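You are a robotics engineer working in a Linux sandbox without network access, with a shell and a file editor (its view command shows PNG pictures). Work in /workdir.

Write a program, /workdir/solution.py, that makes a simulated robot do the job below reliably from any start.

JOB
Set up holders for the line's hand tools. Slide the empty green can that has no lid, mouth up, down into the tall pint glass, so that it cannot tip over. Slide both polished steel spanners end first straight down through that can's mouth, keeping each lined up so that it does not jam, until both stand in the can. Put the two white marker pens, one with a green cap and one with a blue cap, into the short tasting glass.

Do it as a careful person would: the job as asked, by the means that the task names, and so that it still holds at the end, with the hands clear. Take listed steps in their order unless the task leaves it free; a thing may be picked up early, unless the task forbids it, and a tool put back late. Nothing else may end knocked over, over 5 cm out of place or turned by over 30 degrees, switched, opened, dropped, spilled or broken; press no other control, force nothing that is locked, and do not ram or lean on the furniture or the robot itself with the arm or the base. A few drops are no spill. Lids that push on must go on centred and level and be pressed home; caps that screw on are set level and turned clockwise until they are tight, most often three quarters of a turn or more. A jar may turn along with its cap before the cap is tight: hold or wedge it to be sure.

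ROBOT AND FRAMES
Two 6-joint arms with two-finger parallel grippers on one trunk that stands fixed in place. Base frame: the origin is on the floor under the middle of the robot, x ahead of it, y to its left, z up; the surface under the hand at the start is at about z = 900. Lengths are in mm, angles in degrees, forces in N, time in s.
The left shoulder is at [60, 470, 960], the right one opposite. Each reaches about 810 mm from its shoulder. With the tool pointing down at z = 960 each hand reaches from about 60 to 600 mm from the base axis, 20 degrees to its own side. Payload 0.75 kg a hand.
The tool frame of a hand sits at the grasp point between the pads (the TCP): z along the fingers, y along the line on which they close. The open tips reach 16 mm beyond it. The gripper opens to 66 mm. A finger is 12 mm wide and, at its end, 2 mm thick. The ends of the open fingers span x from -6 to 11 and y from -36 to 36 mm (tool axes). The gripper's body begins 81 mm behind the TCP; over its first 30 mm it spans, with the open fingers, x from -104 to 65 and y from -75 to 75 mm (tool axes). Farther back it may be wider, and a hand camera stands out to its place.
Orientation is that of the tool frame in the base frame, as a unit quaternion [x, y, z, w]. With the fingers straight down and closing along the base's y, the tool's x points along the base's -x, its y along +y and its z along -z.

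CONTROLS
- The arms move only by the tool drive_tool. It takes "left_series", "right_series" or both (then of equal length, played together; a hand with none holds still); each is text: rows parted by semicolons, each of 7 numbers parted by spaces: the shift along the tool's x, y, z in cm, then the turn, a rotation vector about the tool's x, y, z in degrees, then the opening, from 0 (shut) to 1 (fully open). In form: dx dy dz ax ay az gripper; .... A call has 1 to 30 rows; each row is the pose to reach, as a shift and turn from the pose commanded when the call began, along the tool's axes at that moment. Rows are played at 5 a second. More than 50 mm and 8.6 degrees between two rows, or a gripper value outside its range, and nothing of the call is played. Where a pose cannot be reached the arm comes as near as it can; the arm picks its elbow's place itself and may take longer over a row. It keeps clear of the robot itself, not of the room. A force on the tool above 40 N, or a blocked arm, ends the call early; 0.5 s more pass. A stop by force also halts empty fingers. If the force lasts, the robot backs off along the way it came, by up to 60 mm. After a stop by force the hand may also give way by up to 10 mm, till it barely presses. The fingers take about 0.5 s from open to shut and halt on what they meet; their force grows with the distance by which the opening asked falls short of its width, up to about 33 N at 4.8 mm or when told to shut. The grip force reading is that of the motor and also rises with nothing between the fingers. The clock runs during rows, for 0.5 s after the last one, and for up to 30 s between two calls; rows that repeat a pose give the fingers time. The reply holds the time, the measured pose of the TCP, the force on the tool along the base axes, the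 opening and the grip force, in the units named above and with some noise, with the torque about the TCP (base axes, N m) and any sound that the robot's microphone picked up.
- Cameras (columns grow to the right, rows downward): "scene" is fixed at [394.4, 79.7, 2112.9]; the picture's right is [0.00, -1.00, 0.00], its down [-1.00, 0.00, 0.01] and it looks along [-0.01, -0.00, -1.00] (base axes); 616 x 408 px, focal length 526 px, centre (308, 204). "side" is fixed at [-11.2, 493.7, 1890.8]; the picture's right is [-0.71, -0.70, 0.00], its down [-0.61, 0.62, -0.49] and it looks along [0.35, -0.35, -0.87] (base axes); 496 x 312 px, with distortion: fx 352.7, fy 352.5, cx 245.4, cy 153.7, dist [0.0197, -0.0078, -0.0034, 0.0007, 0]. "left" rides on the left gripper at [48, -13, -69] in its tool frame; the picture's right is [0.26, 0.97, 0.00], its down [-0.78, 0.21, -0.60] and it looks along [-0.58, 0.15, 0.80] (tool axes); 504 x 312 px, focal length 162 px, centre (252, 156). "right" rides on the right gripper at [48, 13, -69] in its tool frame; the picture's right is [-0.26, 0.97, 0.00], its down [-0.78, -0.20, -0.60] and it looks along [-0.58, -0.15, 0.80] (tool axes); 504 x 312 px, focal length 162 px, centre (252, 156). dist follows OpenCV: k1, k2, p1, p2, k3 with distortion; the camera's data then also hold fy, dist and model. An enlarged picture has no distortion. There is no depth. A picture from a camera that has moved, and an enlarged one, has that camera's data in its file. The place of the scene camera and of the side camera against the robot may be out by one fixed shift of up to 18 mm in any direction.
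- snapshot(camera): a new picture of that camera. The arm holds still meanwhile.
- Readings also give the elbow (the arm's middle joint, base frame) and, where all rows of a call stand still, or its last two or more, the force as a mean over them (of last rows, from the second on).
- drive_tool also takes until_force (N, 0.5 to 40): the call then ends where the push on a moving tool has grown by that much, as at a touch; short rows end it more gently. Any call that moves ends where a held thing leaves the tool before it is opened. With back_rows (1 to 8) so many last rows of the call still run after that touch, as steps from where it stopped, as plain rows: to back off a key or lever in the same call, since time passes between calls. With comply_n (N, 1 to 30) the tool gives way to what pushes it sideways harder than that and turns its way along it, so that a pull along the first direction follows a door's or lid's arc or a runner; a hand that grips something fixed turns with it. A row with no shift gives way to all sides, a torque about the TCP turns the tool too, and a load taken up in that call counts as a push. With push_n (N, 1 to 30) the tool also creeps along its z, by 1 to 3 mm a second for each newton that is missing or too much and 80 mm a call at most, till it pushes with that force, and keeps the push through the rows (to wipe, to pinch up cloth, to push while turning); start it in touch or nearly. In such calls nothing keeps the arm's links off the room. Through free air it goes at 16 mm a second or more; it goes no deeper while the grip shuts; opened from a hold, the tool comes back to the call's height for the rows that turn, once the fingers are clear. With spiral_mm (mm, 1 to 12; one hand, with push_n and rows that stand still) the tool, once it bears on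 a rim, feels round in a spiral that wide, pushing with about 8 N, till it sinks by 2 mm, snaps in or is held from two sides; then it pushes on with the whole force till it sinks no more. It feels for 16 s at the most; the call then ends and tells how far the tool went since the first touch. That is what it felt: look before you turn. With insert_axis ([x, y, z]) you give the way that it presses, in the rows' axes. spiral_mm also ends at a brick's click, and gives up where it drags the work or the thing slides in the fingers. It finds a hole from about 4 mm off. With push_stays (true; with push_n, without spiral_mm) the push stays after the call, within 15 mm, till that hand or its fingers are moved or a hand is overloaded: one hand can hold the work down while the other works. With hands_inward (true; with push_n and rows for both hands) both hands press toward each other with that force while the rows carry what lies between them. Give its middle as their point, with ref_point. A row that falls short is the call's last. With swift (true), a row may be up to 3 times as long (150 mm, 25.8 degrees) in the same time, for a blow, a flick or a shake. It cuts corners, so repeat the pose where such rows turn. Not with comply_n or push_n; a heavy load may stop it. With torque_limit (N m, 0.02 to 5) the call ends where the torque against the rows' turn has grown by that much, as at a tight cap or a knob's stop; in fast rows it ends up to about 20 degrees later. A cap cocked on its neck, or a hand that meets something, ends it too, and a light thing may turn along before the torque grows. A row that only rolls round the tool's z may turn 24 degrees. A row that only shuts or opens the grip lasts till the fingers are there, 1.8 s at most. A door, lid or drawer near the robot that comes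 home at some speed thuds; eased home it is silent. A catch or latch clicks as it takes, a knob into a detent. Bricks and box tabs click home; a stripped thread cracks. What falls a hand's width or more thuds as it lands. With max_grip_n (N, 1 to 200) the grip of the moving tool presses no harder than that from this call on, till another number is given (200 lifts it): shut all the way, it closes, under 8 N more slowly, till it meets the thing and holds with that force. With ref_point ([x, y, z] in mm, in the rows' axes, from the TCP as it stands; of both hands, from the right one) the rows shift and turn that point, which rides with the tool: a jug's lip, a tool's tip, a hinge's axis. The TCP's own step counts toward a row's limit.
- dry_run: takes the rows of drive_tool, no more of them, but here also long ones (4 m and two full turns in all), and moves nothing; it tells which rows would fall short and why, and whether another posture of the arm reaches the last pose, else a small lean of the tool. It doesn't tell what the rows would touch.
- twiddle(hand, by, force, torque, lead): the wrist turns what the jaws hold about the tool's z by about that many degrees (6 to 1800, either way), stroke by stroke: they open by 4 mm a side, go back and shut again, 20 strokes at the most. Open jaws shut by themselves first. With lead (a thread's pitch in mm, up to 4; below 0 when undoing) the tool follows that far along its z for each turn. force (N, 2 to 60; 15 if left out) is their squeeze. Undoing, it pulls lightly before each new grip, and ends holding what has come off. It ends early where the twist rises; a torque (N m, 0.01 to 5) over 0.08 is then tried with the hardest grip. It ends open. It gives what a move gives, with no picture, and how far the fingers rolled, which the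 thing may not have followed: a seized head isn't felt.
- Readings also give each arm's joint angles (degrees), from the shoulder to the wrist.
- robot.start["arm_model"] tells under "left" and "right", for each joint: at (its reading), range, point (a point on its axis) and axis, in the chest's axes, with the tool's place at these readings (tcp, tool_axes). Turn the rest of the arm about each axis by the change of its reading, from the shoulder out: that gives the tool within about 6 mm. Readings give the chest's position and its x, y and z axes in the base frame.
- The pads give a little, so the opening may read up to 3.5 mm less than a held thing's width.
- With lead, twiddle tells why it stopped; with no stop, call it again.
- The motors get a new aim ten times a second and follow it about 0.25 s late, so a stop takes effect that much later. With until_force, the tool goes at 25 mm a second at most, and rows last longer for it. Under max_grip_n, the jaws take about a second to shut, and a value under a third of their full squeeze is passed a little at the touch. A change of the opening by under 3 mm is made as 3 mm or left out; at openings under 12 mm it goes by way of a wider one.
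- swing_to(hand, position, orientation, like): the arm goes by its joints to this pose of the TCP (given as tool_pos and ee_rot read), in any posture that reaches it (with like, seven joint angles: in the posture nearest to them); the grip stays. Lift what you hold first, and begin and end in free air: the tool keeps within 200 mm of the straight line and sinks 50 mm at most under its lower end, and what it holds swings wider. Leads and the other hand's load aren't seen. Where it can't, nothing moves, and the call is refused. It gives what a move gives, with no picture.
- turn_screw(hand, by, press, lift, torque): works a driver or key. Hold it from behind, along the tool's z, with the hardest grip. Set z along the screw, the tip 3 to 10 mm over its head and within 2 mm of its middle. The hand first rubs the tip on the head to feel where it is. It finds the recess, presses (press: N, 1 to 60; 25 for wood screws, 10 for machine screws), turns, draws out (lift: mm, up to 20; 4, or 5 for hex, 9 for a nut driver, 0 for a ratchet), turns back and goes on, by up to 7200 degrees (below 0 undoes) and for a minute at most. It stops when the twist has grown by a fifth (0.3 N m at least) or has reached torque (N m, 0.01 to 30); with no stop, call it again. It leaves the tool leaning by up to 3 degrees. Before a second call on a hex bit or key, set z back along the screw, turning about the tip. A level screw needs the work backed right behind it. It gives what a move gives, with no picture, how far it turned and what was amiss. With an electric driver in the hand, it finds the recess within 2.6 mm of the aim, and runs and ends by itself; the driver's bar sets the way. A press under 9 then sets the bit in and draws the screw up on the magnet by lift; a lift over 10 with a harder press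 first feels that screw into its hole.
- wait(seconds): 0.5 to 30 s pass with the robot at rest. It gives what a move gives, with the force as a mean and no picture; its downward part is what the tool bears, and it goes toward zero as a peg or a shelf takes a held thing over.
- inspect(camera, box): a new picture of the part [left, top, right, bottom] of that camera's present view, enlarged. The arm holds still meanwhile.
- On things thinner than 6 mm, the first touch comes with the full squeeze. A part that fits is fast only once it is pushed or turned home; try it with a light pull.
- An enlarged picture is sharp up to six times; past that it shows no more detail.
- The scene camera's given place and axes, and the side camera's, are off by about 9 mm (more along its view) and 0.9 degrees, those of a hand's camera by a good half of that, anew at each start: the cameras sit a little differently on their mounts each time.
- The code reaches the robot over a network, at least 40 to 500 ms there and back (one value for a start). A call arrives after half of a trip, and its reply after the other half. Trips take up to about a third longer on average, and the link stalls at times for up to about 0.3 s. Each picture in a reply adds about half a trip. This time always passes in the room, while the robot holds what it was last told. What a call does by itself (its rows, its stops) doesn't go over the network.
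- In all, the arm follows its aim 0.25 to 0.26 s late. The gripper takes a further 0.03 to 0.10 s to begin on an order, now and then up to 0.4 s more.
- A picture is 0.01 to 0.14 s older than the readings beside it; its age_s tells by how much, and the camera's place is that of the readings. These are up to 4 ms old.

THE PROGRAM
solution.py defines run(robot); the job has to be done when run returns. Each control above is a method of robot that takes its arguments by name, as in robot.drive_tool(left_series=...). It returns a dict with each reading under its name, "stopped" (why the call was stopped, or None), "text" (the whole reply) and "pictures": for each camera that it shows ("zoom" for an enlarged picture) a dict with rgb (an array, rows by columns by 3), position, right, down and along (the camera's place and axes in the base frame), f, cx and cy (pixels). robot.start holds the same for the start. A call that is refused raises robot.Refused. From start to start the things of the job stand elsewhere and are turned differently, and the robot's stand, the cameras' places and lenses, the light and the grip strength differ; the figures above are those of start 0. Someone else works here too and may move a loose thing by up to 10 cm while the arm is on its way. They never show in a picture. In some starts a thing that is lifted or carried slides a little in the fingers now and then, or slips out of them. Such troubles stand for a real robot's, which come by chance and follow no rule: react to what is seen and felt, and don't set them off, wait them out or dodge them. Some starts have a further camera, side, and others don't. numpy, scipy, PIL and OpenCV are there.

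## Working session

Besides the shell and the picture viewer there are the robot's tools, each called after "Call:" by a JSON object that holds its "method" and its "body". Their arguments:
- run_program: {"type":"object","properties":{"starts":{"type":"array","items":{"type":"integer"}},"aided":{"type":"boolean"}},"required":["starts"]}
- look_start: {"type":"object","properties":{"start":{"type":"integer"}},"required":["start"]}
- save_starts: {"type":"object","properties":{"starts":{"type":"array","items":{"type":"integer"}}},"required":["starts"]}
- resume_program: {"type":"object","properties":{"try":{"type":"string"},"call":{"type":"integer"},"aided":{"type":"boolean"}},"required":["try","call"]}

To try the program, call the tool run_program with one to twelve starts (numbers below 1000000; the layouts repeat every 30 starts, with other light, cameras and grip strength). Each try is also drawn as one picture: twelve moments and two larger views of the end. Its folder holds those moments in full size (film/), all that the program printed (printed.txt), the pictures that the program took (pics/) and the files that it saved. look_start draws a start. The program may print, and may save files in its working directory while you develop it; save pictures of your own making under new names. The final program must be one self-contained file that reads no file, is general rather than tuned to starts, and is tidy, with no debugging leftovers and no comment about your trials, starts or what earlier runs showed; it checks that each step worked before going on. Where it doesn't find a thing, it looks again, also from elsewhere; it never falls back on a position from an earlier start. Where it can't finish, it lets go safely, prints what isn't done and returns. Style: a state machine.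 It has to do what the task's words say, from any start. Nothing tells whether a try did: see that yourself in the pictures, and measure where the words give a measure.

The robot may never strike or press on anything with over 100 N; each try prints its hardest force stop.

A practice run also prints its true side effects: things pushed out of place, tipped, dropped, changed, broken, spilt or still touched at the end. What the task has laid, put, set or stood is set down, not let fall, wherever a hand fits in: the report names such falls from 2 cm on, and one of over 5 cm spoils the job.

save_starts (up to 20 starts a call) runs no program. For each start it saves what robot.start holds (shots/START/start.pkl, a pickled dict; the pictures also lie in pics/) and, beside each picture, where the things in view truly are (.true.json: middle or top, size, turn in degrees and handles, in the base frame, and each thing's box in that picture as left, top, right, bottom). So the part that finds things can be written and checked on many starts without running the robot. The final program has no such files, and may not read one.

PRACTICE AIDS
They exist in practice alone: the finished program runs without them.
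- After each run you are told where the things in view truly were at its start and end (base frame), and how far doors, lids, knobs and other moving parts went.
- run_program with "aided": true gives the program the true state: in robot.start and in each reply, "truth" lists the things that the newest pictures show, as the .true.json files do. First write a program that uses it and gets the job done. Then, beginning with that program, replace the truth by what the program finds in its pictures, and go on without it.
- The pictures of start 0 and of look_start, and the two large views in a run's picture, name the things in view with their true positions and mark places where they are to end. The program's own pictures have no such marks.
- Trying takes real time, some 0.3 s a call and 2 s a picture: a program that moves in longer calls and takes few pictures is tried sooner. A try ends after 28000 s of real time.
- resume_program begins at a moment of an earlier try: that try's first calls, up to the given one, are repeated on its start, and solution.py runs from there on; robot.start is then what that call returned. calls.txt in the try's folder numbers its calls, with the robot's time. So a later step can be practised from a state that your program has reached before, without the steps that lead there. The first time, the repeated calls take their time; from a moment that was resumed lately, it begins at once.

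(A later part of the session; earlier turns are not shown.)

```bash
cd /workdir && cat src/00_head.py src/10_geometry.py src/20_arm.py
```

```text
"""Sets up tool holders: can into pint glass, spanners into the can, pens into the tasting glass."""

import bisect
import collections
import copy
import enum
import itertools
import math
from dataclasses import dataclass, replace

import cv2
import numpy as np
from scipy.optimize import least_squares
from scipy.spatial.transform import Rotation

# ---------------------------------------------------------------- geometry

EX, EY, UP = np.eye(3)
CUBE = np.array(list(itertools.product((-1.0, 1.0), repeat=3)))
TABLE = 900.0


def unit(v):
    v = np.asarray(v, float)
    return v / np.linalg.norm(v, axis=-1, keepdims=True)


def turn(axis, degrees):
    """Matrix of a turn about a unit axis."""
    x, y, z = axis
    c, s = math.cos(math.radians(degrees)), math.sin(math.radians(degrees))
    k = 1 - c
    return np.array([[c + x * x * k, x * y * k - z * s, x * z * k + y * s],
                     [x * y * k + z * s, c + y * y * k, y * z * k - x * s],
                     [x * z * k - y * s, y * z * k + x * s, c + z * z * k]])


def spin(vector):
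    """Matrix of a rotation vector in degrees."""
    angle = math.sqrt(vector[0] ** 2 + vector[1] ** 2 + vector[2] ** 2)
    return turn(np.asarray(vector) / angle, angle) if angle > 1e-9 else np.eye(3)


def spin_of(matrix):
    return Rotation.from_matrix(matrix).as_rotvec(degrees=True)


def pose(position=(0, 0, 0), axes=None):
    matrix = np.eye(4)
    matrix[:3, 3] = position
    if axes is not None:
        matrix[:3, :3] = axes
    return matrix


def inverse(frame):
    return pose(-frame[:3, :3].T @ frame[:3, 3], frame[:3, :3].T)


def place(frame, points):
    """Points of a frame in the frame's parent."""
    return np.asarray(points, float) @ frame[:3, :3].T + frame[:3, 3]


def shifted(frame, shift):
    return pose(frame[:3, 3] + shift, frame[:3, :3])


def nudge(six):
    """Small pose from a shift and a rotation vector."""
    return pose(six[:3], spin(six[3:]))


def blend(a, b, share):
    """Pose on the straight way from a to b."""
    swivel = spin(spin_of(a[:3, :3] @ b[:3, :3].T) * (1 - share))
    return pose(a[:3, 3] + (b[:3, 3] - a[:3, 3]) * share, swivel @ b[:3, :3])


def heading(degrees):
    return np.array([math.cos(math.radians(degrees)), math.sin(math.radians(degrees)), 0.0])


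def bearing(v):
    return math.degrees(math.atan2(v[1], v[0]))


def wrap(degrees):
    return (degrees + 180) % 360 - 180


def angle_between(a, b):
    return math.degrees(math.acos(np.clip(unit(a) @ unit(b), -1, 1)))


def tool_axes(yaw, pitch, roll=0.0):
    """Fingers raised by pitch from straight down toward the heading yaw."""
    return turn(UP, yaw) @ turn(EY, 180 - pitch) @ turn(UP, roll)


class View:
    """A picture with the pose of its camera (axes: right, down, along).

    Its screens are point clouds whose hulls cover what the arms hide in it."""

    def __init__(self, rgb, frame, f, centre):
        self.rgb, self.frame, self.f, self.centre = rgb, frame, f, np.asarray(centre, float)
        self.screens = []

    @classmethod
    def of(cls, picture):
        axes = np.column_stack([picture["right"], picture["down"], picture["along"]])
        frame = pose(picture["position"], Rotation.from_matrix(axes).as_matrix())
        return cls(picture["rgb"], frame, picture["f"], (picture["cx"], picture["cy"]))

    @property
    def eye(self):
        return self.frame[:3, 3]

    @property
    def size(self):
        return np.array(self.rgb.shape[1::-1], float)

    def moved(self, frame):
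        other = copy.copy(self)
        other.frame = frame
        return other

    @property
    def matrix(self):
        """Takes a direction to its pixel, in OpenCV's count."""
        return np.array([[self.f, 0, self.centre[0] - 0.5], [0, self.f, self.centre[1] - 0.5], [0, 0, 1]]) @ self.frame[:3, :3].T

    def project(self, points):
        local = (np.asarray(points, float) - self.eye) @ self.frame[:3, :3]
        return self.centre + self.f * local[..., :2] / np.maximum(local[..., 2:], 1e-3)

    def depth(self, points):
        return (points - self.eye) @ self.frame[:3, 2]

    def rays(self, pixels):
        flat = (np.asarray(pixels, float) - self.centre) / self.f
        return flat @ self.frame[:3, :2].T + self.frame[:3, 2]

    def on_level(self, pixels, z):
        rays = self.rays(pixels)
        return self.eye + rays * (z - self.eye[2]) / rays[..., 2:]

    def sample(self, image, points):
        """Values of an image of this view where a grid of points shows; 0 outside."""
        pixels = np.clip(self.project(points) - 0.5, -9, 9999).astype(np.float32)
        return cv2.remap(image, pixels[..., 0], pixels[..., 1], cv2.INTER_LINEAR)


def level_grid(low, high, step, z):
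    """Points of a level rectangle; rows run along x, columns along y."""
    x, y = np.meshgrid(np.arange(low[0], high[0], step), np.arange(low[1], high[1], step), indexing="ij")
    return np.stack([x, y, np.full_like(x, z)], -1)


# -------------------------------------------------------------------- arms

class Trouble(Exception):
    """A step did not go as it should."""


JOINTS = [0, 1, 3, 4, 5, 6]                     # readings that belong to the six joints
WRIST_TO_TOOL = turn(EY, 90)
FRICTION = np.array([0.10, 0.88, 0.32, 0.12, 0.17, 0.22])   # degrees that a moving joint trails
GIVE = np.array([0.0, 0.225, 0.10, 0.5, 0.5, 0.0])          # degrees of sag for a N m
ERROR_SPREAD = np.array([2.5] * 6 + [1.5, 1.5, 1.5, 0.15, 0.15, 0.01] + [3, 3, 6] + [0.45] * 3)


class Arm:
    """One arm. Poses are true poses; joint angles are those that the motors read."""

    def __init__(self, robot, name):
        self.robot, self.name = robot, name
        model = robot.start["arm_model"][name]
        points = np.array(model["point"]) + robot.start["chest position"]
        axes, at = np.array(model["axis"]), np.array(model["at"])
        tcp = np.array(model["tcp"]) + robot.start["chest position"]
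        upper, fore = points[3] - points[1], points[5] - points[3]
        self.shoulder = points[1]
        self.side = math.copysign(1, self.shoulder[1])
        self.lengths = [np.linalg.norm(v) for v in (upper, fore, tcp - points[5])]
        self.crank = math.degrees(math.atan2(upper[0], upper[2])) - at[1]
        self.signs = np.sign([axes[0, 2], 1, 1, axes[4] @ fore, 1, axes[6] @ (tcp - points[5])])
        self.limits = np.array(model["range"])[JOINTS]
        self.errors = np.zeros(len(ERROR_SPREAD))   # joint offsets, shoulder mount, camera mount
        self.read(robot.start)
        self.goal, self.command = self.q.copy(), self.read_pose(self.q)
        self.home = self.q.copy()
        self.direction = np.zeros(6)
        self.lead = np.array([-FRICTION, FRICTION])  # of each joint's command, going down and going up
        self.grip, self.load, self.lost = 1.0, 0.0, False
        self.lens = View.of(robot.start["pictures"][name])
        self.camera = inverse(self.command) @ self.lens.frame

    # kinematics

    def links(self, q):
        """Elbow, wrist and tool pose of the ideal arm."""
        a = q * self.signs
        waist = turn(UP, a[0])
        elbow = self.shoulder + waist @ turn(EY, a[1] + self.crank)[:, 2] * self.lengths[0]
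        fore = waist @ turn(EY, a[1] + a[2] - 90)
        wrist = elbow + fore[:, 0] * self.lengths[1]
        axes = fore @ turn(EX, a[3]) @ turn(EY, a[4]) @ turn(EX, a[5]) @ WRIST_TO_TOOL
        return elbow, wrist, pose(wrist + axes[:, 2] * self.lengths[2], axes)

    def read_pose(self, q):
        return self.links(q)[2]

    def mount(self, errors):
        return pose(self.shoulder) @ nudge(errors[6:12]) @ pose(-self.shoulder)

    def pose_at(self, q, errors=None):
        errors = self.errors if errors is None else errors
        return self.mount(errors) @ self.read_pose(q + errors[:6])

    def camera_frame(self, q, read_frame, errors=None):
        """True pose of the hand's camera, from the pose that came with its picture."""
        errors = self.errors if errors is None else errors
        return self.pose_at(q, errors) @ inverse(self.read_pose(q)) @ read_frame @ nudge(errors[12:])

    def posture(self, goal, margin=3.0):
        """The joint angles that reach a pose, or None. The wrist is always bent to the same side."""
        goal = inverse(self.mount(self.errors)) @ goal
        upper, fore, hand = self.lengths
        w = goal[:3, 3] - goal[:3, 2] * hand - self.shoulder
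        reach = np.linalg.norm(w)
        if not 150 < reach < upper + fore - 4 - margin:
            return None
        lean = math.degrees(math.atan2(math.hypot(w[0], w[1]), w[2])
                            - math.acos((upper ** 2 + reach ** 2 - fore ** 2) / (2 * upper * reach)))
        bend = math.degrees(math.acos((reach ** 2 - upper ** 2 - fore ** 2) / (2 * upper * fore)))
        m = (turn(UP, bearing(w)) @ turn(EY, lean + bend - 90)).T @ goal[:3, :3] @ WRIST_TO_TOOL.T
        wrist = np.degrees([math.atan2(m[1, 0], -m[2, 0]), math.acos(np.clip(m[0, 0], -1, 1)), math.atan2(m[0, 1], m[0, 2])])
        q = np.array([bearing(w), lean - self.crank, bend + self.crank, *wrist]) * self.signs - self.errors[:6]
        within = np.all(q > self.limits[:, 0] + margin) and np.all(q < self.limits[:, 1] - margin)
        return q if within and min(q[4], wrist[1]) > 2 * margin else None

    def through(self, q, goals, step, margin=3.0):
        """Postures along straight ways from a posture through some poses, or None."""
        path, begin = [q], self.pose_at(q)
        for goal in goals:
            count = max(1, math.ceil(np.linalg.norm(goal[:3, 3] - begin[:3, 3]) / step),
                        math.ceil(np.linalg.norm(spin_of(goal[:3, :3] @ begin[:3, :3].T)) * 3 / step))
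            for i in range(1, count + 1):
                path.append(self.posture(goal if i == count else blend(begin, goal, i / count), margin))
                if path[-1] is None or np.abs(path[-1] - path[-2]).max() > 60:
                    return None
            begin = goal
        return path[1:]

    def sag(self, q):
        """Degrees by which gravity holds each joint off its command."""
        elbow, wrist, tool = self.links(q)
        a = q * self.signs
        fore = turn(UP, a[0]) @ turn(EY, a[1] + a[2] - 90)
        hinges = {1: (self.shoulder, fore[:, 1]), 2: (elbow, fore[:, 1]),
                  3: (wrist, fore[:, 0] * self.signs[3]), 4: (wrist, fore @ turn(EX, a[3])[:, 1])}
        masses = [((self.shoulder + elbow) / 2, 0.8, 1), ((elbow + wrist) / 2, 0.75, 2),
                  (0.6 * wrist + 0.4 * tool[:3, 3], 0.75, 4), (tool[:3, 3], self.load, 4)]
        torque = np.zeros(6)
        for j, (point, axis) in hinges.items():
            lever = sum(mass * (centre - point) for centre, mass, last in masses if last >= j)
            torque[j] = 0.00981 * (lever[0] * axis[1] - lever[1] * axis[0])
        return GIVE * torque

    def strain(self, q):
        """Grows where the arm is imprecise: stretched out, with a straight wrist, near a joint's end."""
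        reach = np.linalg.norm(self.links(q)[1] - self.shoulder)
        wrist = min(q[4], q[4] + self.errors[4])
        room = min((q - self.limits[:, 0]).min(), (self.limits[:, 1] - q).min())
        return max(0, (reach - 555) / 20) ** 2 + max(0, (16 - wrist) / 7) ** 2 + max(0, (8 - room) / 4) ** 2

    # readings and moves

    def read(self, reply):
        self.q = np.array(reply[self.name + "_joint angles"])[JOINTS]
        self.opening = reply[self.name + "_opening"]
        self.stopped = reply["stopped"]
        tcp = self.read_pose(self.q)[:3, 3]
        slope = np.array([self.read_pose(self.q + step)[:3, 3] - tcp for step in np.eye(6)[:3]]).T
        self.q[:3] += np.linalg.solve(slope.T @ slope + 0.3 * np.eye(3), slope.T @ (reply[self.name + "_tool_pos"] - tcp))

    @property
    def pose(self):
        return self.pose_at(self.q)

    @property
    def eye_frame(self):
        return self.pose @ self.camera @ nudge(self.errors[12:])

    def wait(self, seconds=0.5):
        self.read(self.robot.wait(seconds=seconds))

    def aim(self, q, direction):
        """The pose to command so that the soft joints come to q, moving in that direction."""
        q = q - self.sag(q) + self.lead.mean(0) + direction * (self.lead[1] - self.lead[0]) / 2
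        return self.read_pose(np.clip(q, self.limits[:, 0] + 0.5, self.limits[:, 1] - 0.5))

    def let_be(self):
        """Makes the place where the arm has got to its goal."""
        self.goal, self.direction = self.q.copy(), np.zeros(6)

    def take_stock(self):
        """Rows are steps from the last command, which a stop leaves unknown: this gives the arm a known one."""
        self.wait()
        self.let_be()
        self.command = self.aim(self.q, self.direction)
        try:
            self.read(self.robot.swing_to(hand=self.name, position=self.command[:3, 3].tolist(),
                                          orientation=Rotation.from_matrix(self.command[:3, :3]).as_quat().tolist(),
                                          like=np.insert(self.q, 2, 0).tolist()))
            self.lost = bool(self.stopped)
        except self.robot.Refused:
            self.lost = True

    def play(self, aims, **options):
        """Drives through poses of the ideal arm, in as many rows and calls as it takes."""
        rows, last = [], self.command
        for aim in aims:
            way = inverse(last) @ aim
            count = max(1, math.ceil(np.linalg.norm(way[:3, 3]) / 45),
                        math.ceil(np.linalg.norm(spin_of(way[:3, :3])) / 8))
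            rows += [blend(last, aim, (i + 1) / count) for i in range(count)]
            last = aim
        for first in range(0, len(rows), 30):
            batch = rows[first:first + 30]
            steps = [inverse(self.command) @ row for row in batch]
            series = ";".join(" ".join(f"{x:.4f}" for x in (*(step[:3, 3] / 10), *spin_of(step[:3, :3]), self.grip))
                              for step in steps)
            try:
                self.read(self.robot.drive_tool(**{self.name + "_series": series}, **options))
            except self.robot.Refused as refusal:
                raise Trouble(f"a move of the {self.name} arm was refused: {refusal}") from None
            if self.stopped:
                self.lost = True
                raise Trouble(f"the {self.name} arm was stopped: {self.stopped}")
            self.command = batch[-1]

    def follow(self, path):
        """Goes through closely spaced postures, leading each joint by its friction, then eases off."""
        aims, last = [], self.q
        for q in path:
            self.direction = np.where(np.abs(q - last) > 0.04, np.sign(q - last), 0.0)
            aims.append(self.aim(q, self.direction))
            last = q
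        self.goal = last
        self.play(aims + [aims[-1]] * 2 + [self.aim(last, 0.5 * self.direction)])

    def swing(self, stops, pace=1.0):
        """Goes by the joints from posture to posture, easing in and out."""
        self.lead = np.array([-FRICTION, FRICTION])
        fine = np.vstack([self.q] + [np.linspace(a, b, 13)[1:] for a, b in zip([self.q] + stops, stops)])
        poses = [self.read_pose(q) for q in fine]
        efforts = [max(np.linalg.norm(b[:3, 3] - a[:3, 3]) / 40, np.linalg.norm(spin_of(b[:3, :3] @ a[:3, :3].T)) / 7.5,
                       np.abs(r - q).max() / 12) for a, b, q, r in zip(poses, poses[1:], fine, fine[1:])]
        done = np.append(0, np.cumsum(efforts))
        count = math.ceil(done[-1] / pace) + 3
        speeds = np.minimum(1, np.minimum(np.arange(1, count + 1), np.arange(count, 0, -1)) / 3)
        marks = np.cumsum(speeds) / speeds.sum() * done[-1]
        self.follow(np.column_stack([np.interp(marks, done, joint) for joint in fine.T]))
        if np.linalg.norm(self.miss()) > 25 or np.abs(self.goal - self.q).max() > 25:
            self.lost = True
            raise Trouble(f"the {self.name} arm did not get where it was sent")

    def rest(self):
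        """Takes the lead off the joints, so that they neither creep on nor press."""
        self.direction, self.lead = np.zeros(6), np.array([-FRICTION, FRICTION])
        self.play([self.aim(self.goal, self.direction)])

    def miss(self, point=(0, 0, 0)):
        """What a point of the tool's frame still lacks of its goal."""
        return place(self.pose_at(self.goal), point) - place(self.pose, point)

    def settle(self, within=1.0, point=(0, 0, 0), tries=5):
        """Corrects in free air till a point of the tool is that near its goal; tells whether it is."""
        for _ in range(tries):
            if np.linalg.norm(self.miss(point)) < within:
                return True
            gap = self.goal - self.q
            for row, way in enumerate((-1, 1)):
                self.lead[row] += np.where(self.direction == way, np.clip(0.6 * gap, -0.4, 0.4), 0.0)
            self.direction = np.where(np.abs(gap) > [0.05, 0.05, 0.06, 0.2, 0.12, 0.2], np.sign(gap), 0.0)
            self.play([self.aim(self.goal, self.direction)] * 3 + [self.aim(self.goal, 0.5 * self.direction)])
        return np.linalg.norm(self.miss(point)) < within

    def glide(self, *goals, step=15.0):
        """Moves the tool straight from pose to pose, by step mm in a row."""
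        path = self.through(self.goal, goals, step, margin=1.0)
        if path is None:
            raise Trouble(f"the {self.name} arm cannot go straight on from here")
        self.follow(path)

    def set_grip(self, width, force=200):
        """Opens to a width in mm, or shuts with that force when the width is 0."""
        self.grip = min(width / 66, 1.0)
        self.play([self.command] * (7 if width == 0 else 3), max_grip_n=force)
```

```bash
cd /workdir && cat src/30_cameras.py src/40_things.py
```

```text
# ------------------------------------------------- cameras and calibration

WORK_LOW, WORK_HIGH = np.array([200.0, -490.0]), np.array([820.0, 520.0])
SCENE_SPREAD = np.array([12, 12, 15, 0.7, 0.7, 0.7])
CALIBRATION_POSTURES = np.array([[35, 10, 65, -5, 100, 10], [30, 25, 45, 25, 95, 30], [30, 15, 65, 35, 75, 145],
                                 [30, 0, 85, 35, 70, 135], [45, -8, 88, 0, 80, -75], [60, 15, 65, -10, 60, -145],
                                 [60, 20, 60, -50, 105, -130], [50, 30, 40, -40, 110, -140]], float)
SEARCH_POSTURES = np.array([[30, 5, 52, 0, 105, 0], [5, -5, 55, 0, 95, 160], [40, 10, 45, 0, 85, 160]], float)
GRAIN_GRID = level_grid(WORK_LOW, WORK_HIGH, 1.5, TABLE)


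def grain_map(view):
    """The speckle of the bench seen from above, evened out in contrast, and where it is usable."""
    detail = view.f / abs(view.eye[2] - TABLE) * 1.5
    rgb = cv2.GaussianBlur(view.rgb, (0, 0), max(0.3, 0.35 * detail))
    rgb = view.sample(rgb, GRAIN_GRID).astype(np.float32)
    grey = rgb @ np.float32([0.5, 0.35, 0.15])
    usable = ((grey > 80) & (rgb[..., 2] > rgb[..., 0] - 12)).astype(np.uint8)
    usable = cv2.erode(usable, np.ones((5, 5), np.uint8)).astype(np.float32)

    def mean(image, sigma):
        return cv2.GaussianBlur(image * usable, (0, 0), sigma) / (cv2.GaussianBlur(usable, (0, 0), sigma) + 1e-3)

    grain = (mean(grey, 1.0) - mean(grey, 4.0)) * usable
    return np.clip(grain / np.sqrt(mean(grain ** 2, 7.0) + 1.0), -2.5, 2.5), usable


def peak_offset(before, at, after):
    curve = before - 2 * at + after
    return 0.5 * (before - after) / curve if curve < 0 else 0.0


def match_grain(reference, view, reach, half=20):
    """Patches of bench in a view: their pixels, and where they lie in the reference map.

    The speckle turns from light to dark near glare, so either sign of the correlation counts."""
    grain, usable = grain_map(view)
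    padded = cv2.copyMakeBorder(reference, reach, reach, reach, reach, cv2.BORDER_CONSTANT, value=0)
    side = 2 * half + 1
    energy = cv2.boxFilter(padded ** 2, -1, (side, side), normalize=False) + 0.1 * side ** 2
    seen, known = [], []
    for i, j in itertools.product(range(half, grain.shape[0] - half, half), range(half, grain.shape[1] - half, half)):
        window = np.s_[i - half:i + half + 1, j - half:j + half + 1]
        patch = grain[window]
        if usable[window].mean() < 0.75 or patch.std() < 0.35:
            continue
        fit = cv2.matchTemplate(padded[i - half:i + half + 1 + 2 * reach, j - half:j + half + 1 + 2 * reach],
                                patch, cv2.TM_CCORR)
        fit = np.abs(fit) / np.sqrt((patch ** 2).sum() * energy[i:i + 2 * reach + 1, j:j + 2 * reach + 1])
        u, v = np.unravel_index(fit.argmax(), fit.shape)
        if fit[u, v] > 0.35 and min(u, v) > 0 and max(u, v) < 2 * reach:
            shift = [u - reach + peak_offset(*fit[u - 1:u + 2, v]), v - reach + peak_offset(*fit[u, v - 1:v + 2]), 0]
            seen.append(GRAIN_GRID[i, j])
            known.append(GRAIN_GRID[i, j] + 1.5 * np.array(shift))
    return view.project(np.reshape(seen, (-1, 3))), np.reshape(known, (-1, 3))


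def register(reference, view, reaches):
    """Lays a hand's picture on the reference map; gives the pixels and bench points that agree."""
    weight = np.diag([0.05] * 3 + [0.12] * 3)
    chance = np.random.default_rng(0)
    error = np.zeros(6)
    for reach in reaches:
        pixels, points = match_grain(reference, view.moved(view.frame @ nudge(error)), reach)
        if len(points) < 12:
            return pixels[:0], points[:0]

        def misfit(x):
            return (view.moved(view.frame @ nudge(x)).on_level(pixels, TABLE) - points)[:, :2]

        if reach > 10:
            now = misfit(error)
            slope = np.stack([(misfit(error + d) - now) / 0.01 for d in np.eye(6) * 0.01], -1)
            picks = [chance.choice(len(points), 3, replace=False) for _ in range(300)]
            steps = [np.linalg.lstsq(np.vstack([*slope[k], weight]), -np.append(now[k], weight @ error), rcond=None)[0]
                     for k in picks]
            error = error + max(steps, key=lambda s: np.maximum(0, 36 - ((now + slope @ s) ** 2).sum(1)).sum())
        error = least_squares(lambda x: np.append(misfit(x), weight @ x), error, loss="cauchy", f_scale=1.5).x
    agree = np.linalg.norm(misfit(error), axis=1) < 3
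    if agree.sum() < max(12, 0.6 * len(agree)):
        agree[:] = False
    return pixels[agree], points[agree]


class Cameras:
    """Takes pictures, and gives them the true poses of their cameras once it is calibrated."""

    def __init__(self, robot, arms):
        self.robot, self.arms = robot, arms
        self.lens = View.of(robot.start["pictures"]["scene"])
        self.errors = np.zeros(6)

    def scene_frame(self, errors=None):
        return self.lens.frame @ nudge(self.errors if errors is None else errors)

    def enlarge(self, camera, box):
        """A picture of a part of a camera's view. Enlarged pictures are free of distortion."""
        return View.of(self.robot.inspect(camera=camera, box=[round(float(x)) for x in box])["pictures"]["zoom"])

    def screened(self, view, owner, interest=None):
        """Adds the parts of the arms as screens, except those that lie well beyond the point of interest."""
        parts = [part for arm in self.arms for part in arm_screens(arm)[:2 if arm is owner else None]]
        view.screens = [part for part in parts if interest is None or view.depth(part).min() < view.depth(interest) + 25]
        return view

    @staticmethod
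    def box_around(lens, points, most):
        pixels = lens.project(points)
        low, high = np.clip(pixels.min(0), 0, lens.size), np.clip(pixels.max(0), 0, lens.size)
        half = lens.size / 2 * np.clip(((high - low) / lens.size).max(), 1 / most, 1)
        middle = np.clip((low + high) / 2, half, lens.size - half)
        return np.append(middle - half, middle + half)

    def close_up(self, points, arm=None):
        """A picture of some points, as large as they allow: from overhead, or by the camera of an arm."""
        if arm:
            view = self.enlarge(arm.name, self.box_around(arm.lens.moved(arm.eye_frame), points, 5))
            view = view.moved(arm.camera_frame(arm.q, view.frame))
        else:
            lens = self.lens.moved(self.scene_frame())
            view = self.enlarge("scene", self.box_around(lens, points, 5)).moved(lens.frame)
        return self.screened(view, arm, points.mean(0))

    def mosaic(self, camera, lens, times=3):
        """All that a camera sees of the work area, blended from enlarged tiles that overlap a little."""
        size = tuple(int(x) for x in lens.size * times)
        total = np.zeros((*size[::-1], 4), np.float32)
        wanted = np.clip(lens.project(level_grid(WORK_LOW, WORK_HIGH, 20.0, TABLE + 60).reshape(-1, 3)), 0, lens.size)
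        tile = lens.size / 2.8
        low = np.minimum(wanted.min(0), lens.size - tile)
        high = np.maximum(wanted.max(0), low + tile)
        for corner in itertools.product(*map(np.linspace, low, high - tile, np.ceil((high - low - 12) / (tile - 12)).astype(int))):
            if np.all((wanted > corner) & (wanted < corner + tile), axis=1).any():
                part = self.enlarge(camera, [*corner, *(corner + tile)])
                ramps = [np.minimum(np.arange(n) + 0.1, np.arange(n)[::-1] + 0.1).clip(0, 40) for n in part.rgb.shape[:2]]
                weighted = np.float32(np.dstack([part.rgb, np.ones(part.rgb.shape[:2])]) * np.outer(*ramps)[..., None])
                scale = lens.f * times / part.f
                shift = lens.centre * times - 0.5 - (part.centre - 0.5) * scale
                total += cv2.warpAffine(weighted, np.column_stack([np.eye(2) * scale, shift]), size, flags=cv2.INTER_CUBIC)
        canvas = np.uint8(np.clip(total[..., :3] / np.maximum(total[..., 3:], 1e-3), 0, 255))
        return View(canvas, lens.frame, lens.f * times, lens.centre * times)

    def overview(self, arm=None):
        """The work area as the overhead camera sees it, or as the camera of an arm does."""
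        if arm:
            return self.screened(self.mosaic(arm.name, arm.lens.moved(arm.eye_frame)), arm)
        return self.screened(self.mosaic("scene", self.lens.moved(self.scene_frame())), None)

    def glimpse(self, arm):
        """A whole picture of a hand's camera, with what it takes to place it once the arm is calibrated."""
        view = self.enlarge(arm.name, [0, 0, *arm.lens.size])
        return arm, arm.q, view

    def calibrate(self, overview, glimpses):
        """Fits the errors of joints and camera mounts, so that the hands see the bench as the overview does.

        Gives the glimpses that agree with the fit."""
        reference = grain_map(overview)[0]
        spread = np.concatenate([SCENE_SPREAD] + [ERROR_SPREAD] * len(self.arms))
        x = np.concatenate([self.errors] + [arm.errors for arm in self.arms])

        def frame(x, glimpse):
            arm, q, raw = glimpse
            return arm.camera_frame(q, raw.frame, x[6:].reshape(len(self.arms), -1)[self.arms.index(arm)])

        def misfits(x):
            scene = overview.moved(self.scene_frame(x[:6]))
            return [glimpse[2].moved(frame(x, glimpse)).project(scene.on_level(overhead, TABLE)) - pixels
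                    for glimpse, pixels, overhead in matches]

        for reaches in ((36, 7, 3), (14, 4)):
            matches = []
            for glimpse in glimpses:
                guess = overview.frame @ inverse(self.scene_frame(x[:6])) @ frame(x, glimpse)
                pixels, points = register(reference, glimpse[2].moved(guess), reaches)
                if len(points):
                    matches.append((glimpse, pixels, overview.project(points)))
            if not matches:
                return []
            x = least_squares(lambda x: np.append(np.concatenate(misfits(x)), x / spread), x,
                              x_scale=spread, loss="soft_l1", f_scale=0.7, max_nfev=15).x
        self.errors = x[:6]
        for arm, errors in zip(self.arms, x[6:].reshape(len(self.arms), -1)):
            arm.errors = errors
        return [match[0] for match, misfit in zip(matches, misfits(x)) if np.median(np.linalg.norm(misfit, axis=1)) < 1.2]


# -------------------------------------------------------- things and hands

@dataclass(frozen=True, eq=False)
class Kind:
    name: str
    length: float
    radius: float
    bore: float = 0.0       # radius of a holder's mouth
    floor: float = 0.0      # how high over a holder's foot its contents come to rest


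CAN = Kind("can", 154.0, 33.0, bore=26.5, floor=4.0)
PINT = Kind("pint glass", 150.0, 43.5, bore=39.0, floor=47.0)
TASTING = Kind("tasting glass", 92.0, 39.0, bore=36.0, floor=12.0)
SPANNER = Kind("spanner", 174.0, 15.0)
PEN = Kind("pen", 135.0, 9.0)
HOLDER_FOR = {CAN: PINT, SPANNER: CAN, PEN: TASTING}    # in the order of the job
COUNT = {PINT: 1, TASTING: 1, CAN: 1, SPANNER: 2, PEN: 2}
LYING_HEIGHT = {CAN: 33.0, SPANNER: 4.5, PEN: 9.0}
RING_HEAD, OPEN_HEAD = (-76.5, 0.0), (73.3, 1.6)    # middles of a spanner's heads


def axes_along(axis, across):
    """Axes with x along one direction and z as near as can be to another."""
    y = unit(np.cross(across, axis))
    return np.column_stack([axis, y, np.cross(axis, y)])


class Thing:
    """A thing at a pose. Its x axis points to its mouth, its cap or its open jaw."""

    def __init__(self, kind, frame, colour=None):
        self.kind, self.frame, self.colour = kind, frame, colour

    @classmethod
    def standing(cls, kind, xy, foot=TABLE):
        return cls(kind, pose([xy[0], xy[1], foot + kind.length / 2], axes_along(UP, EX)))

    @classmethod
    def lying(cls, kind, xy, yaw):
        return cls(kind, pose([xy[0], xy[1], TABLE + LYING_HEIGHT[kind]], turn(UP, yaw)))

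    @property
    def centre(self):
        return self.frame[:3, 3]

    @property
    def axis(self):
        return self.frame[:3, 0]

    @property
    def upright(self):
        return abs(self.axis[2]) > 0.7

    def end(self, sign=1):
        return self.centre + sign * self.kind.length / 2 * self.axis

    def moved(self, frame):
        """The same thing, carried along by a change of frame."""
        return Thing(self.kind, frame @ self.frame, self.colour)

    @property
    def foot(self):
        return self.end(-math.copysign(1, self.axis[2]))

    @property
    def top(self):
        return self.end(math.copysign(1, self.axis[2]))

    def holds(self, thing):
        """Whether a thing's foot is well down in this holder."""
        height, *aside = place(inverse(self.frame), thing.foot)
        return height < self.kind.length / 2 - 35 and math.hypot(*aside) < self.kind.bore + 3 and thing.upright

    def half_width(self, along):
        if self.kind is SPANNER:
            return np.interp(along, [-70, -62, 50, 66], [10.6, 7, 8, 15.5])
        return np.full_like(along, self.kind.radius)

    def distance(self, points):
        """How far points lie outside the bar, rod or tube that holds the thing."""
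        x, y, z = np.moveaxis((points - self.centre) @ self.frame[:3, :3], -1, 0)
        if self.kind is SPANNER:
            gaps = [np.abs(y) - self.half_width(x), np.abs(z) - LYING_HEIGHT[SPANNER]]
        else:
            gaps = [np.maximum(np.hypot(y, z) - self.kind.radius, (self.kind.bore or -99) - np.hypot(y, z))]
        gaps = np.array(gaps + [np.abs(x) - self.kind.length / 2])
        return np.linalg.norm(np.maximum(gaps, 0), axis=0) + np.minimum(gaps.max(0), 0)

    def skin(self):
        along, angle = np.meshgrid(np.linspace(-0.5, 0.5, 9) * self.kind.length, np.arange(8) * math.pi / 4)
        thickness = LYING_HEIGHT.get(self.kind, self.kind.radius)
        points = np.dstack([along, self.half_width(along) * np.cos(angle), thickness * np.sin(angle)])
        return place(self.frame, points.reshape(-1, 3))

    def around(self, margin):
        return np.vstack([self.skin() + margin * corner for corner in CUBE])


TIP_Z, TIP_EDGES, EDGE_SLOPES = 15.5, (-2.5, 7.5), (-0.445, 0.21)
TIP = np.array([np.mean(TIP_EDGES), 0.0, TIP_Z])
HAND_BODY = np.array([(x, y, z) for xs, ys, zs in [
    ((-32, 32), (-75, -38, 0, 38, 75), (-75, -111)),        # rail
    ((32, 65), (-25, 25), (-66, -105)),                     # camera
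    ((-70, -104), (-25, 25), (-81,)),                       # camera bracket
    ((-124, -70), (-25, 25), (-125,)),
    ((-35, 35), (-35, 35), (-150, -200))] for x in xs for y in ys for z in zs], float)


def finger_points(opening):
    """Points on the edges of both fingers, in the tool's frame."""
    back = np.array([0, 4, 8, 13, 18, 23, 28, 34, 40, 47, 55, 65, 75.0])
    return np.concatenate([np.column_stack([edge + slope * back, side * (opening / 2 + thick + flare * back), TIP_Z - back])
                           for edge, slope in zip(TIP_EDGES, EDGE_SLOPES) for side in (-1, 1)
                           for thick, flare in ((0, 0.08), (2.5, 0.3))])


def arm_points(arm, q, tool_points):
    """Points of the forearm and of a set that rides with the tool, at a posture."""
    elbow, wrist, tool = arm.links(q + arm.errors[:6])
    forearm = wrist + np.outer([0.2, 0.45, 0.7], elbow - wrist) - 35 * UP
    return place(arm.mount(arm.errors), np.vstack([place(tool, tool_points), forearm]))


def arm_screens(arm):
    """Point clouds whose hulls cover the arm as it stands; the first two are the fingers."""
    elbow, wrist, _ = arm.links(arm.q + arm.errors[:6])
    fingers = np.vstack([finger_points(arm.opening + 2) + [2, 1, 1] * corner for corner in CUBE])
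    hand = [fingers[fingers[:, 1] * side > 0] for side in (-1, 1)] + [HAND_BODY[:20], HAND_BODY[20:28], HAND_BODY[28:]]
    links = [np.vstack([a + 35 * CUBE, b + 35 * CUBE]) for a, b in ((wrist, elbow), (elbow, arm.shoulder))]
    return [place(arm.pose, part) for part in hand] + [place(arm.mount(arm.errors), link) for link in links]


def riders(hold=None):
    """Points that ride with the tool: the hand, the open fingers and what they hold."""
    return np.vstack([HAND_BODY, finger_points(66)[::4]] + ([hold.thing.skin()] if hold else []))


class Hold:
    """How a thing sits in the fingers; top is the sign of the end that is to be uppermost."""

    def __init__(self, thing, tool, top):
        self.thing, self.top = thing.moved(inverse(tool)), top
        self.foot, self.up = self.thing.end(-top), top * self.thing.axis

    def swung_feet(self):
        """Where the foot gets to if the thing swings down in the fingers by its own weight."""
        return np.array([TIP + turn(unit(np.cross(UP, self.up)), angle) @ (self.foot - TIP) for angle in (20, 40)])

    def tool_pose(self, foot, up, yaw):
        """The pose that stands the thing on a point, along a direction, with the fingers heading yaw."""
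        axes = axes_along(up, heading(yaw)) @ axes_along(self.up, UP).T
        return pose(foot - axes @ self.foot, axes)
```

```bash
cd /workdir && cat src/50_vision.py
```

```text
# ------------------------------------------------------------------ vision

# Round things as (place along the axis, radius): what makes their silhouette, and the rings drawn on them.
PROFILES = {CAN: [(-77, 25.5), (-71.3, 31.3), (-66, 33), (59.5, 33), (66, 31), (72.7, 27)],
            PEN: [(-67.5, 8.5), (23, 9), (66, 8.7), (67.5, 7.5)]}
RINGS = {CAN: [(76.7, 29.3), (77, 26.7), (-71.3, 31.3)], PEN: [(-58, 8.6), (21, 8.8)],
         PINT: [(75, 42.0), (75, 39.5)], TASTING: [(46, 39.8), (46, 37.4)]}


def circle(x, radius, count=36):
    angles = np.linspace(0, 2 * math.pi, count + 1)
    return np.column_stack([np.full(count + 1, x), radius * np.cos(angles), radius * np.sin(angles)])


def pieces(line, length=5.0):
    """A line through points, cut into short pieces (pairs of points)."""
    cuts = [np.linspace(a, b, math.ceil(np.linalg.norm(b - a) / length) + 1) for a, b in zip(line, line[1:])]
    return np.concatenate([np.stack([cut[:-1], cut[1:]], 1) for cut in cuts])


def spanner_pieces():
    """The spanner's edges, with the steel to their left; z is half its thickness there."""
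    def round_about(centre, radius, half_thickness, count):
        return circle(half_thickness, radius, count)[:, [1, 2, 0]] + [*centre, 0]

    handle = np.array([(-68.5, -7.5, 2), (-63, -6.5, 2), (-55, -6, 2), (0, -6, 2), (20, -6.4, 2), (43, -7.2, 2), (60, -9.2, 2)])
    jaw = np.array([(82.5, 12, 3), (69, 7.2, 3), (67.6, 0, 3), (73, -5.5, 3), (86.5, -2.4, 3)])[::-1]
    lines = [handle, handle[::-1] * [1, -1, 1], jaw, round_about(OPEN_HEAD, 14.7, 3, 24)[3:24],
             round_about(RING_HEAD, 10.6, 4.5, 16), round_about(RING_HEAD, 7.0, 4.5, 10)[::-1]]
    return np.concatenate([pieces(line) for line in lines])


SPANNER_PIECES = spanner_pieces()


def outline(thing, eye):
    """Pieces of the edges that a thing shows to an eye, in the thing's own frame."""
    kind, eye = thing.kind, place(inverse(thing.frame), eye)
    if kind is SPANNER:
        along, sight = SPANNER_PIECES[:, 1] - SPANNER_PIECES[:, 0], eye - SPANNER_PIECES[:, 0]
        averted = np.sign(np.cross(along, sight)[:, 2]) * np.sign(eye[2])
        joined = np.linalg.norm(SPANNER_PIECES[1:, 0] - SPANNER_PIECES[:-1, 1], axis=1) < 0.1
        corners = SPANNER_PIECES[1:, 0][joined & (averted[1:] != averted[:-1])]
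        return np.concatenate([SPANNER_PIECES * np.where([False, False, True], averted[:, None, None], 1),
                               np.stack([corners, corners * [1, 1, -1]], 1)])
    found = []
    if kind in PROFILES:
        points = np.vstack([circle(*ring) for ring in PROFILES[kind]])
        local = (points - eye) @ axes_along(unit(-eye), [0.6, 0.48, 0.64])
        hull = cv2.convexHull(np.float32(local[:, 1:] / np.maximum(local[:, :1], 1) * 1000), returnPoints=False).ravel()
        found.append(pieces(points[np.append(hull, hull[0])], 6.0))
    for x, radius in RINGS[kind]:
        ring = pieces(circle(x, radius, 12 if kind is PEN else 36), 10.0)
        seen_whole = kind not in PROFILES or (kind is CAN and eye[0] > x > 0)
        found.append(ring if seen_whole else ring[ring.mean(1)[:, 1:] @ eye[1:] > radius ** 2])
    return np.concatenate(found)


def edge_field(rgb):
    """For each pixel a vector at twice the angle of the edge there, about 1 long where that edge stands out."""
    image = cv2.GaussianBlur(rgb.astype(np.float32), (0, 0), 1.0)
    gx, gy = (cv2.Sobel(image, -1, *order, scale=0.125) for order in ((1, 0), (0, 1)))
    xx, yy, xy = (cv2.transform(product, np.ones((1, 3), np.float32)) for product in (gx * gx, gy * gy, gx * gy))
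    usual = 1.2 * cv2.GaussianBlur(np.sqrt(xx + yy), (0, 0), 6.0) + 1.5
    return np.dstack([yy - xx, -2 * xy]) / (xx + yy + usual ** 2)[..., None]


def changes(view, backdrop):
    """A view that is light where it differs from an earlier one from the same place, and dark elsewhere."""
    before = cv2.warpPerspective(backdrop.rgb, view.matrix @ np.linalg.inv(backdrop.matrix), view.rgb.shape[1::-1],
                                 borderMode=cv2.BORDER_REPLICATE)
    now, before = (cv2.GaussianBlur(np.float32(image), (0, 0), 0.8) for image in (view.rgb, before))
    before *= np.median((now + 1) / (before + 1), axis=(0, 1))
    gap = np.maximum(now - cv2.dilate(before, None), cv2.erode(before, None) - now).max(2)
    light = cv2.morphologyEx(np.clip((gap - 3) / 14, 0, 1), cv2.MORPH_CLOSE, np.ones((3, 3)))
    other = View(np.uint8(np.dstack([20 + 100 * light] * 3)), view.frame, view.f, view.centre)
    other.screens = view.screens + backdrop.screens
    return other


def edge_vectors(along):
    """What edge_field gives for a clear edge that runs along each of these directions."""
    u, v = unit(along + 1e-9).T
    return np.column_stack([u * u - v * v, 2 * u * v])


class Look:
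    """A view made ready for fitting.

    It leaves out what the arms and some things hide, the edges of things behind, and all under a level,
    except through the mouth of a holder that is given as a shaft."""

    def __init__(self, view, hiding=(), behind=(), level=0.0, shaft=None):
        self.view, self.level, self.shaft = view, level, shaft
        self.clear = 1 - cv2.morphologyEx(np.uint8(view.rgb.max(2) == 0), cv2.MORPH_OPEN, np.ones((21, 21)))
        for points in view.screens + [thing.skin() for thing in hiding]:
            corners = np.clip(view.project(points[view.depth(points) > 10]), -9999, 9999).astype(np.int32)
            if len(corners) > 2:
                cv2.fillConvexPoly(self.clear, cv2.convexHull(corners), 0)
        for thing in behind:
            edges = place(thing.frame, outline(thing, view.eye))
            edges = view.project(edges[view.depth(edges).min(1) > 20]).astype(np.int32)
            cv2.polylines(self.clear, list(edges), False, 0, math.ceil(2 * view.f / np.linalg.norm(thing.end() - view.eye)))
        self.clear = cv2.erode(self.clear, np.ones((5, 5), np.uint8), borderValue=0).astype(np.float32)
        self.fields = {0: np.dstack([edge_field(view.rgb) * self.clear[..., None], self.clear])}

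    def sees(self, points):
        return (self.view.sample(self.clear, points[None])[0] > 0.5) & (self.view.depth(points) > 20)

    def colours(self, points):
        return self.view.sample(self.view.rgb, points[None])[0][self.sees(points)].astype(float) + 1

    def outline(self, thing):
        edges = outline(thing, self.view.eye)
        points = place(thing.frame, edges[:, 0])
        shown = points[:, 2] > self.level
        if self.shaft:
            crossings = self.view.on_level(self.view.project(points), self.level)
            shown |= np.linalg.norm(crossings - self.shaft.top, axis=1) < self.shaft.kind.bore
        return edges[shown] if shown.any() else edges

    def field(self, stage):
        """The edge field and what is in sight, blurred the more the higher the stage."""
        if stage not in self.fields:
            self.fields[stage] = cv2.GaussianBlur(self.field(stage - 1), (0, 0), 1.6 ** (stage - 1))
        return self.fields[stage]

    def scale(self, thing):
        """The mm to a pixel at a thing."""
        return max(self.view.depth(thing.centre), 60) / self.view.f

    def commands(self, thing):
        """Whether most of a thing is in sight, from above and in enough detail to tell it from others."""
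        heads = self.sees(np.array([thing.end(-0.8), thing.end(0.8)]))
        return (self.sees(thing.around(6)).mean() > 0.66 and (thing.kind is not SPANNER or heads.all())
                and self.scale(thing) < 1.1 and unit(self.view.eye - thing.centre)[2] > 0.55)

    def scores(self, edges, frames, blur=0.1):
        """For each of some poses: how many pixels of an outline meet edges, and how many are in sight."""
        stage = int(np.clip(math.log(blur, 1.6) + 1, 0, 7))
        ends = np.vstack([edges.transpose(2, 1, 0).reshape(3, -1), np.ones(2 * len(edges))])
        x, y, z = (np.float32(inverse(self.view.frame)[:3] @ frames) @ np.float32(ends)).transpose(1, 0, 2)
        zoom = np.float32(self.view.f) / np.where(z > 20, z, np.float32(1e-3))
        (u0, u1), (v0, v1) = (np.split(part * zoom + np.float32(centre - 0.5), 2, 1) for part, centre in zip((x, y), self.view.centre))
        field = cv2.remap(self.field(stage), np.clip((u0 + u1) / 2, -9, 9999), np.clip((v0 + v1) / 2, -9, 9999), cv2.INTER_LINEAR)
        u, v = u1 - u0, v1 - v0
        length = np.hypot(u, v) + 1e-3
        met = ((u * u - v * v) * field[..., 0] + 2 * u * v * field[..., 1]) / length
        return met.sum(1) * 1.25 ** stage, (length * field[..., 2]).sum(1)

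    def evidence(self, thing, frames, blur=0.1):
        """For each of some poses of a thing: by how many pixels more of its outline meet edges than by chance."""
        met, in_sight = self.scores(self.outline(thing), frames, blur)
        return met - 0.12 * in_sight

    def match(self, thing):
        """The share of a thing's outline in sight that meets edges, and the mm in sight."""
        met, in_sight = np.ravel(self.scores(self.outline(thing), thing.frame[None])) * self.scale(thing)
        return met / max(in_sight, 40), in_sight


def agreement(looks, thing):
    """The share of a thing's outline that meets edges, over several looks."""
    shares, lengths = np.array([look.match(thing) for look in looks]).T
    return shares @ lengths / max(lengths.sum(), 80)


def facing(thing, eye, alongs):
    """Points at some places along a round thing, on the side that it turns to an eye."""
    across = axes_along(thing.axis, eye - thing.centre)
    ring = thing.kind.radius * across[:, 1:] @ np.array([[-0.7, -0.35, 0, 0.35, 0.7], [0.7, 0.94, 1, 0.94, 0.7]])
    return (thing.centre + np.outer(alongs, thing.axis)[:, None] + ring.T).reshape(-1, 3)


def cap_colour(look, pen):
    """The colour of a pen's cap and plug against its white barrel: "green", "blue" or None."""
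    cap, barrel = (look.colours(facing(pen, look.view.eye, alongs))
                   for alongs in ([-63, *range(28, 64, 4)], range(-52, 17, 4)))
    if min(len(cap), len(barrel)) < 3:
        return None
    red, green, blue = np.median(cap, 0) / np.median(barrel, 0)
    if red < 0.7 and max(green, blue) > 1.3 * red:
        return "green" if green > blue else "blue"
    return None


def end_shade(look, can, sign):
    """How light the mouth (1) or bottom (-1) of a can shows against its body; None if it is not in sight."""
    eye, x = look.view.eye, sign * CAN.length / 2
    disc = look.colours(place(can.frame, np.vstack([circle(x, radius, 12) for radius in (5, 10, 14, 18)])))
    body = look.colours(np.vstack([facing(can, eye, range(-60, 60, 8)), place(can.frame, circle(x, 28))]))
    if sign * unit(eye - can.end(sign)) @ can.axis < 0.3 or len(disc) < 25 or len(body) < 10:
        return None
    return np.percentile(disc.mean(1), 30) / np.percentile(body.mean(1), 80)


def spanner_match(look, spanner):
    """The match of a spanner's outline, and of its heads beyond what they meet when slid along, as on a straight edge."""
    shifts = [(x, y, 0) for x in (0, -1, 1) for y in (0, -1, 1)] + [(x, 0, 0) for x in (-14, -11, -8, -5, 5, 8, 11, 14)]
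    edges, frames, scale = look.outline(spanner), np.array([spanner.frame @ pose(shift) for shift in shifts]), look.scale(spanner)
    parts = [edges[:, 0, 0] < -62, edges[:, 0, 0] > 62, np.abs(edges[:, 0, 0]) <= 62]
    met, in_sight = np.array([look.scores(edges[part], frames, 0.7 / scale) for part in parts]).transpose(1, 0, 2) * scale
    whole = met[:, 0].sum() / max(in_sight[:, 0].sum(), 150)
    heads = (met[:2, :9].max(1) - met[:2, 9:].mean(1)).sum() / max(in_sight[:2, 0].sum(), 90)
    return math.sqrt(max(whole, 0) * max(heads, 0))


def likeness(look, thing):
    """How well a look shows a thing at its pose: the match of its outline, marked down for what does not suit."""
    share, eye = look.match(thing)[0], look.view.eye
    if thing.kind is PEN and not cap_colour(look, thing):
        return 0.0
    if thing.kind is SPANNER:
        steel = look.colours(np.linspace(thing.end(-0.7), thing.end(0.6), 20))
        return 0.0 if len(steel) > 5 and np.median(steel.min(1) / steel.max(1)) < 0.6 else spanner_match(look, thing)
    if thing.kind is CAN:
        if thing.upright and (end_shade(look, thing, 1) or 0) > 0.9:
            return 0.0
        parts = [look.colours(points) for points in (facing(thing, eye, range(-60, 75, 6)), place(thing.frame, circle(66, 31.5)))]
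        green = max((np.mean(part[:, 1] > 1.03 * part[:, ::2].mean(1) + 1) for part in parts if len(part) > 10), default=1.0)
        return share * min(1.0, green / 0.12)
    return share


def fit(thing, looks, spread, pivot=None, rounds=9):
    """The pose near a thing's own that best explains the looks.

    spread tells how far it may shift along, and turn about, the axes of the pivot (its own, if left out)."""
    pivot = thing.frame if pivot is None else pivot
    spread, chance = np.asarray(spread, float), np.random.default_rng(0)

    def frames(x):
        moves = np.tile(np.eye(4), (len(x), 1, 1))
        moves[:, :3, 3] = x[:, :3] * spread[:3]
        moves[:, :3, :3] = Rotation.from_rotvec(x[:, 3:] * spread[3:], degrees=True).as_matrix()
        return pivot @ moves @ (inverse(pivot) @ thing.frame)

    reach = max(spread[:3].max(), spread[3:].max() * thing.kind.length / 100)
    x = np.vstack([np.zeros(6), chance.normal(size=(1500, 6)) * chance.uniform(0.3, 1.2, (1500, 1))])
    best = thing
    for step in np.geomspace(0.3, 0.2 / reach, rounds):
        x = np.clip(x, -2.5, 2.5) * (spread > 0)
        poses, score = frames(x), -1.5 * (x ** 2).sum(1)
        for look in looks:
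            scale = look.scale(thing)
            score += look.evidence(best, poses, max(0.6 * step * reach, 0.6) / scale) * scale
        order = np.argsort(-score)[:40]
        best, x = Thing(thing.kind, poses[order[0]]), x[order]
        a, b, c = chance.integers(0, 40, (3, 500))
        steps = 0.5 * (x[b] - x[c]) * (chance.random((500, 1)) < 0.5) + step * chance.normal(size=(500, 6)) * chance.random((500, 1))
        x = np.vstack([x, x[np.minimum(a, b)] + steps])
    return best


def spots(look, thing, count):
    """Copies of a thing at the origin, moved to where its outline, seen from above, best meets a look's edges."""
    level, yaws = (thing.end()[2], [0]) if thing.upright else (thing.centre[2], range(0, 180, 4))
    grid = level_grid(WORK_LOW, WORK_HIGH, 0.75, level)
    field = edge_field(look.view.sample(look.view.rgb, grid)) * look.view.sample(look.clear, grid)[..., None]
    field = cv2.GaussianBlur(cv2.resize(field, None, fx=1 / 3, fy=1 / 3, interpolation=cv2.INTER_AREA), (0, 0), 0.5)
    edges = place(thing.frame, outline(thing, thing.centre + 2000 * UP + 0.1 * EX))
    edges = edges[np.abs(edges[:, 0, 2] - level) < 12] - thing.centre
    edges = np.concatenate([pieces(edge, 1.0) for edge in edges])
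    scores = []
    for yaw in yaws:
        flat = (edges @ turn(UP, yaw).T)[..., 1::-1]
        kernel = np.zeros((81, 81, 2), np.float32)
        for sign in (-1, 1):
            cells = np.round(sign * flat.mean(1) / 2.25).astype(int) + 40
            np.add.at(kernel, (cells[:, 1], cells[:, 0]), edge_vectors(flat[:, 1] - flat[:, 0]))
        scores.append(sum(cv2.filter2D(field[..., i], -1, kernel[..., i], borderType=cv2.BORDER_CONSTANT) for i in (0, 1)))
    best, turned = np.max(scores, 0), np.argmax(scores, 0)
    peaks = np.argwhere((best == cv2.dilate(best, np.ones((9, 9), np.uint8))) & (best > 0.1 * len(edges)))
    peaks = peaks[np.argsort(-best[tuple(peaks.T)])[:count]]
    return [thing.moved(pose([*(WORK_LOW + 0.75 + 2.25 * peak), 0], turn(UP, yaws[turned[tuple(peak)]]))) for peak in peaks]
```

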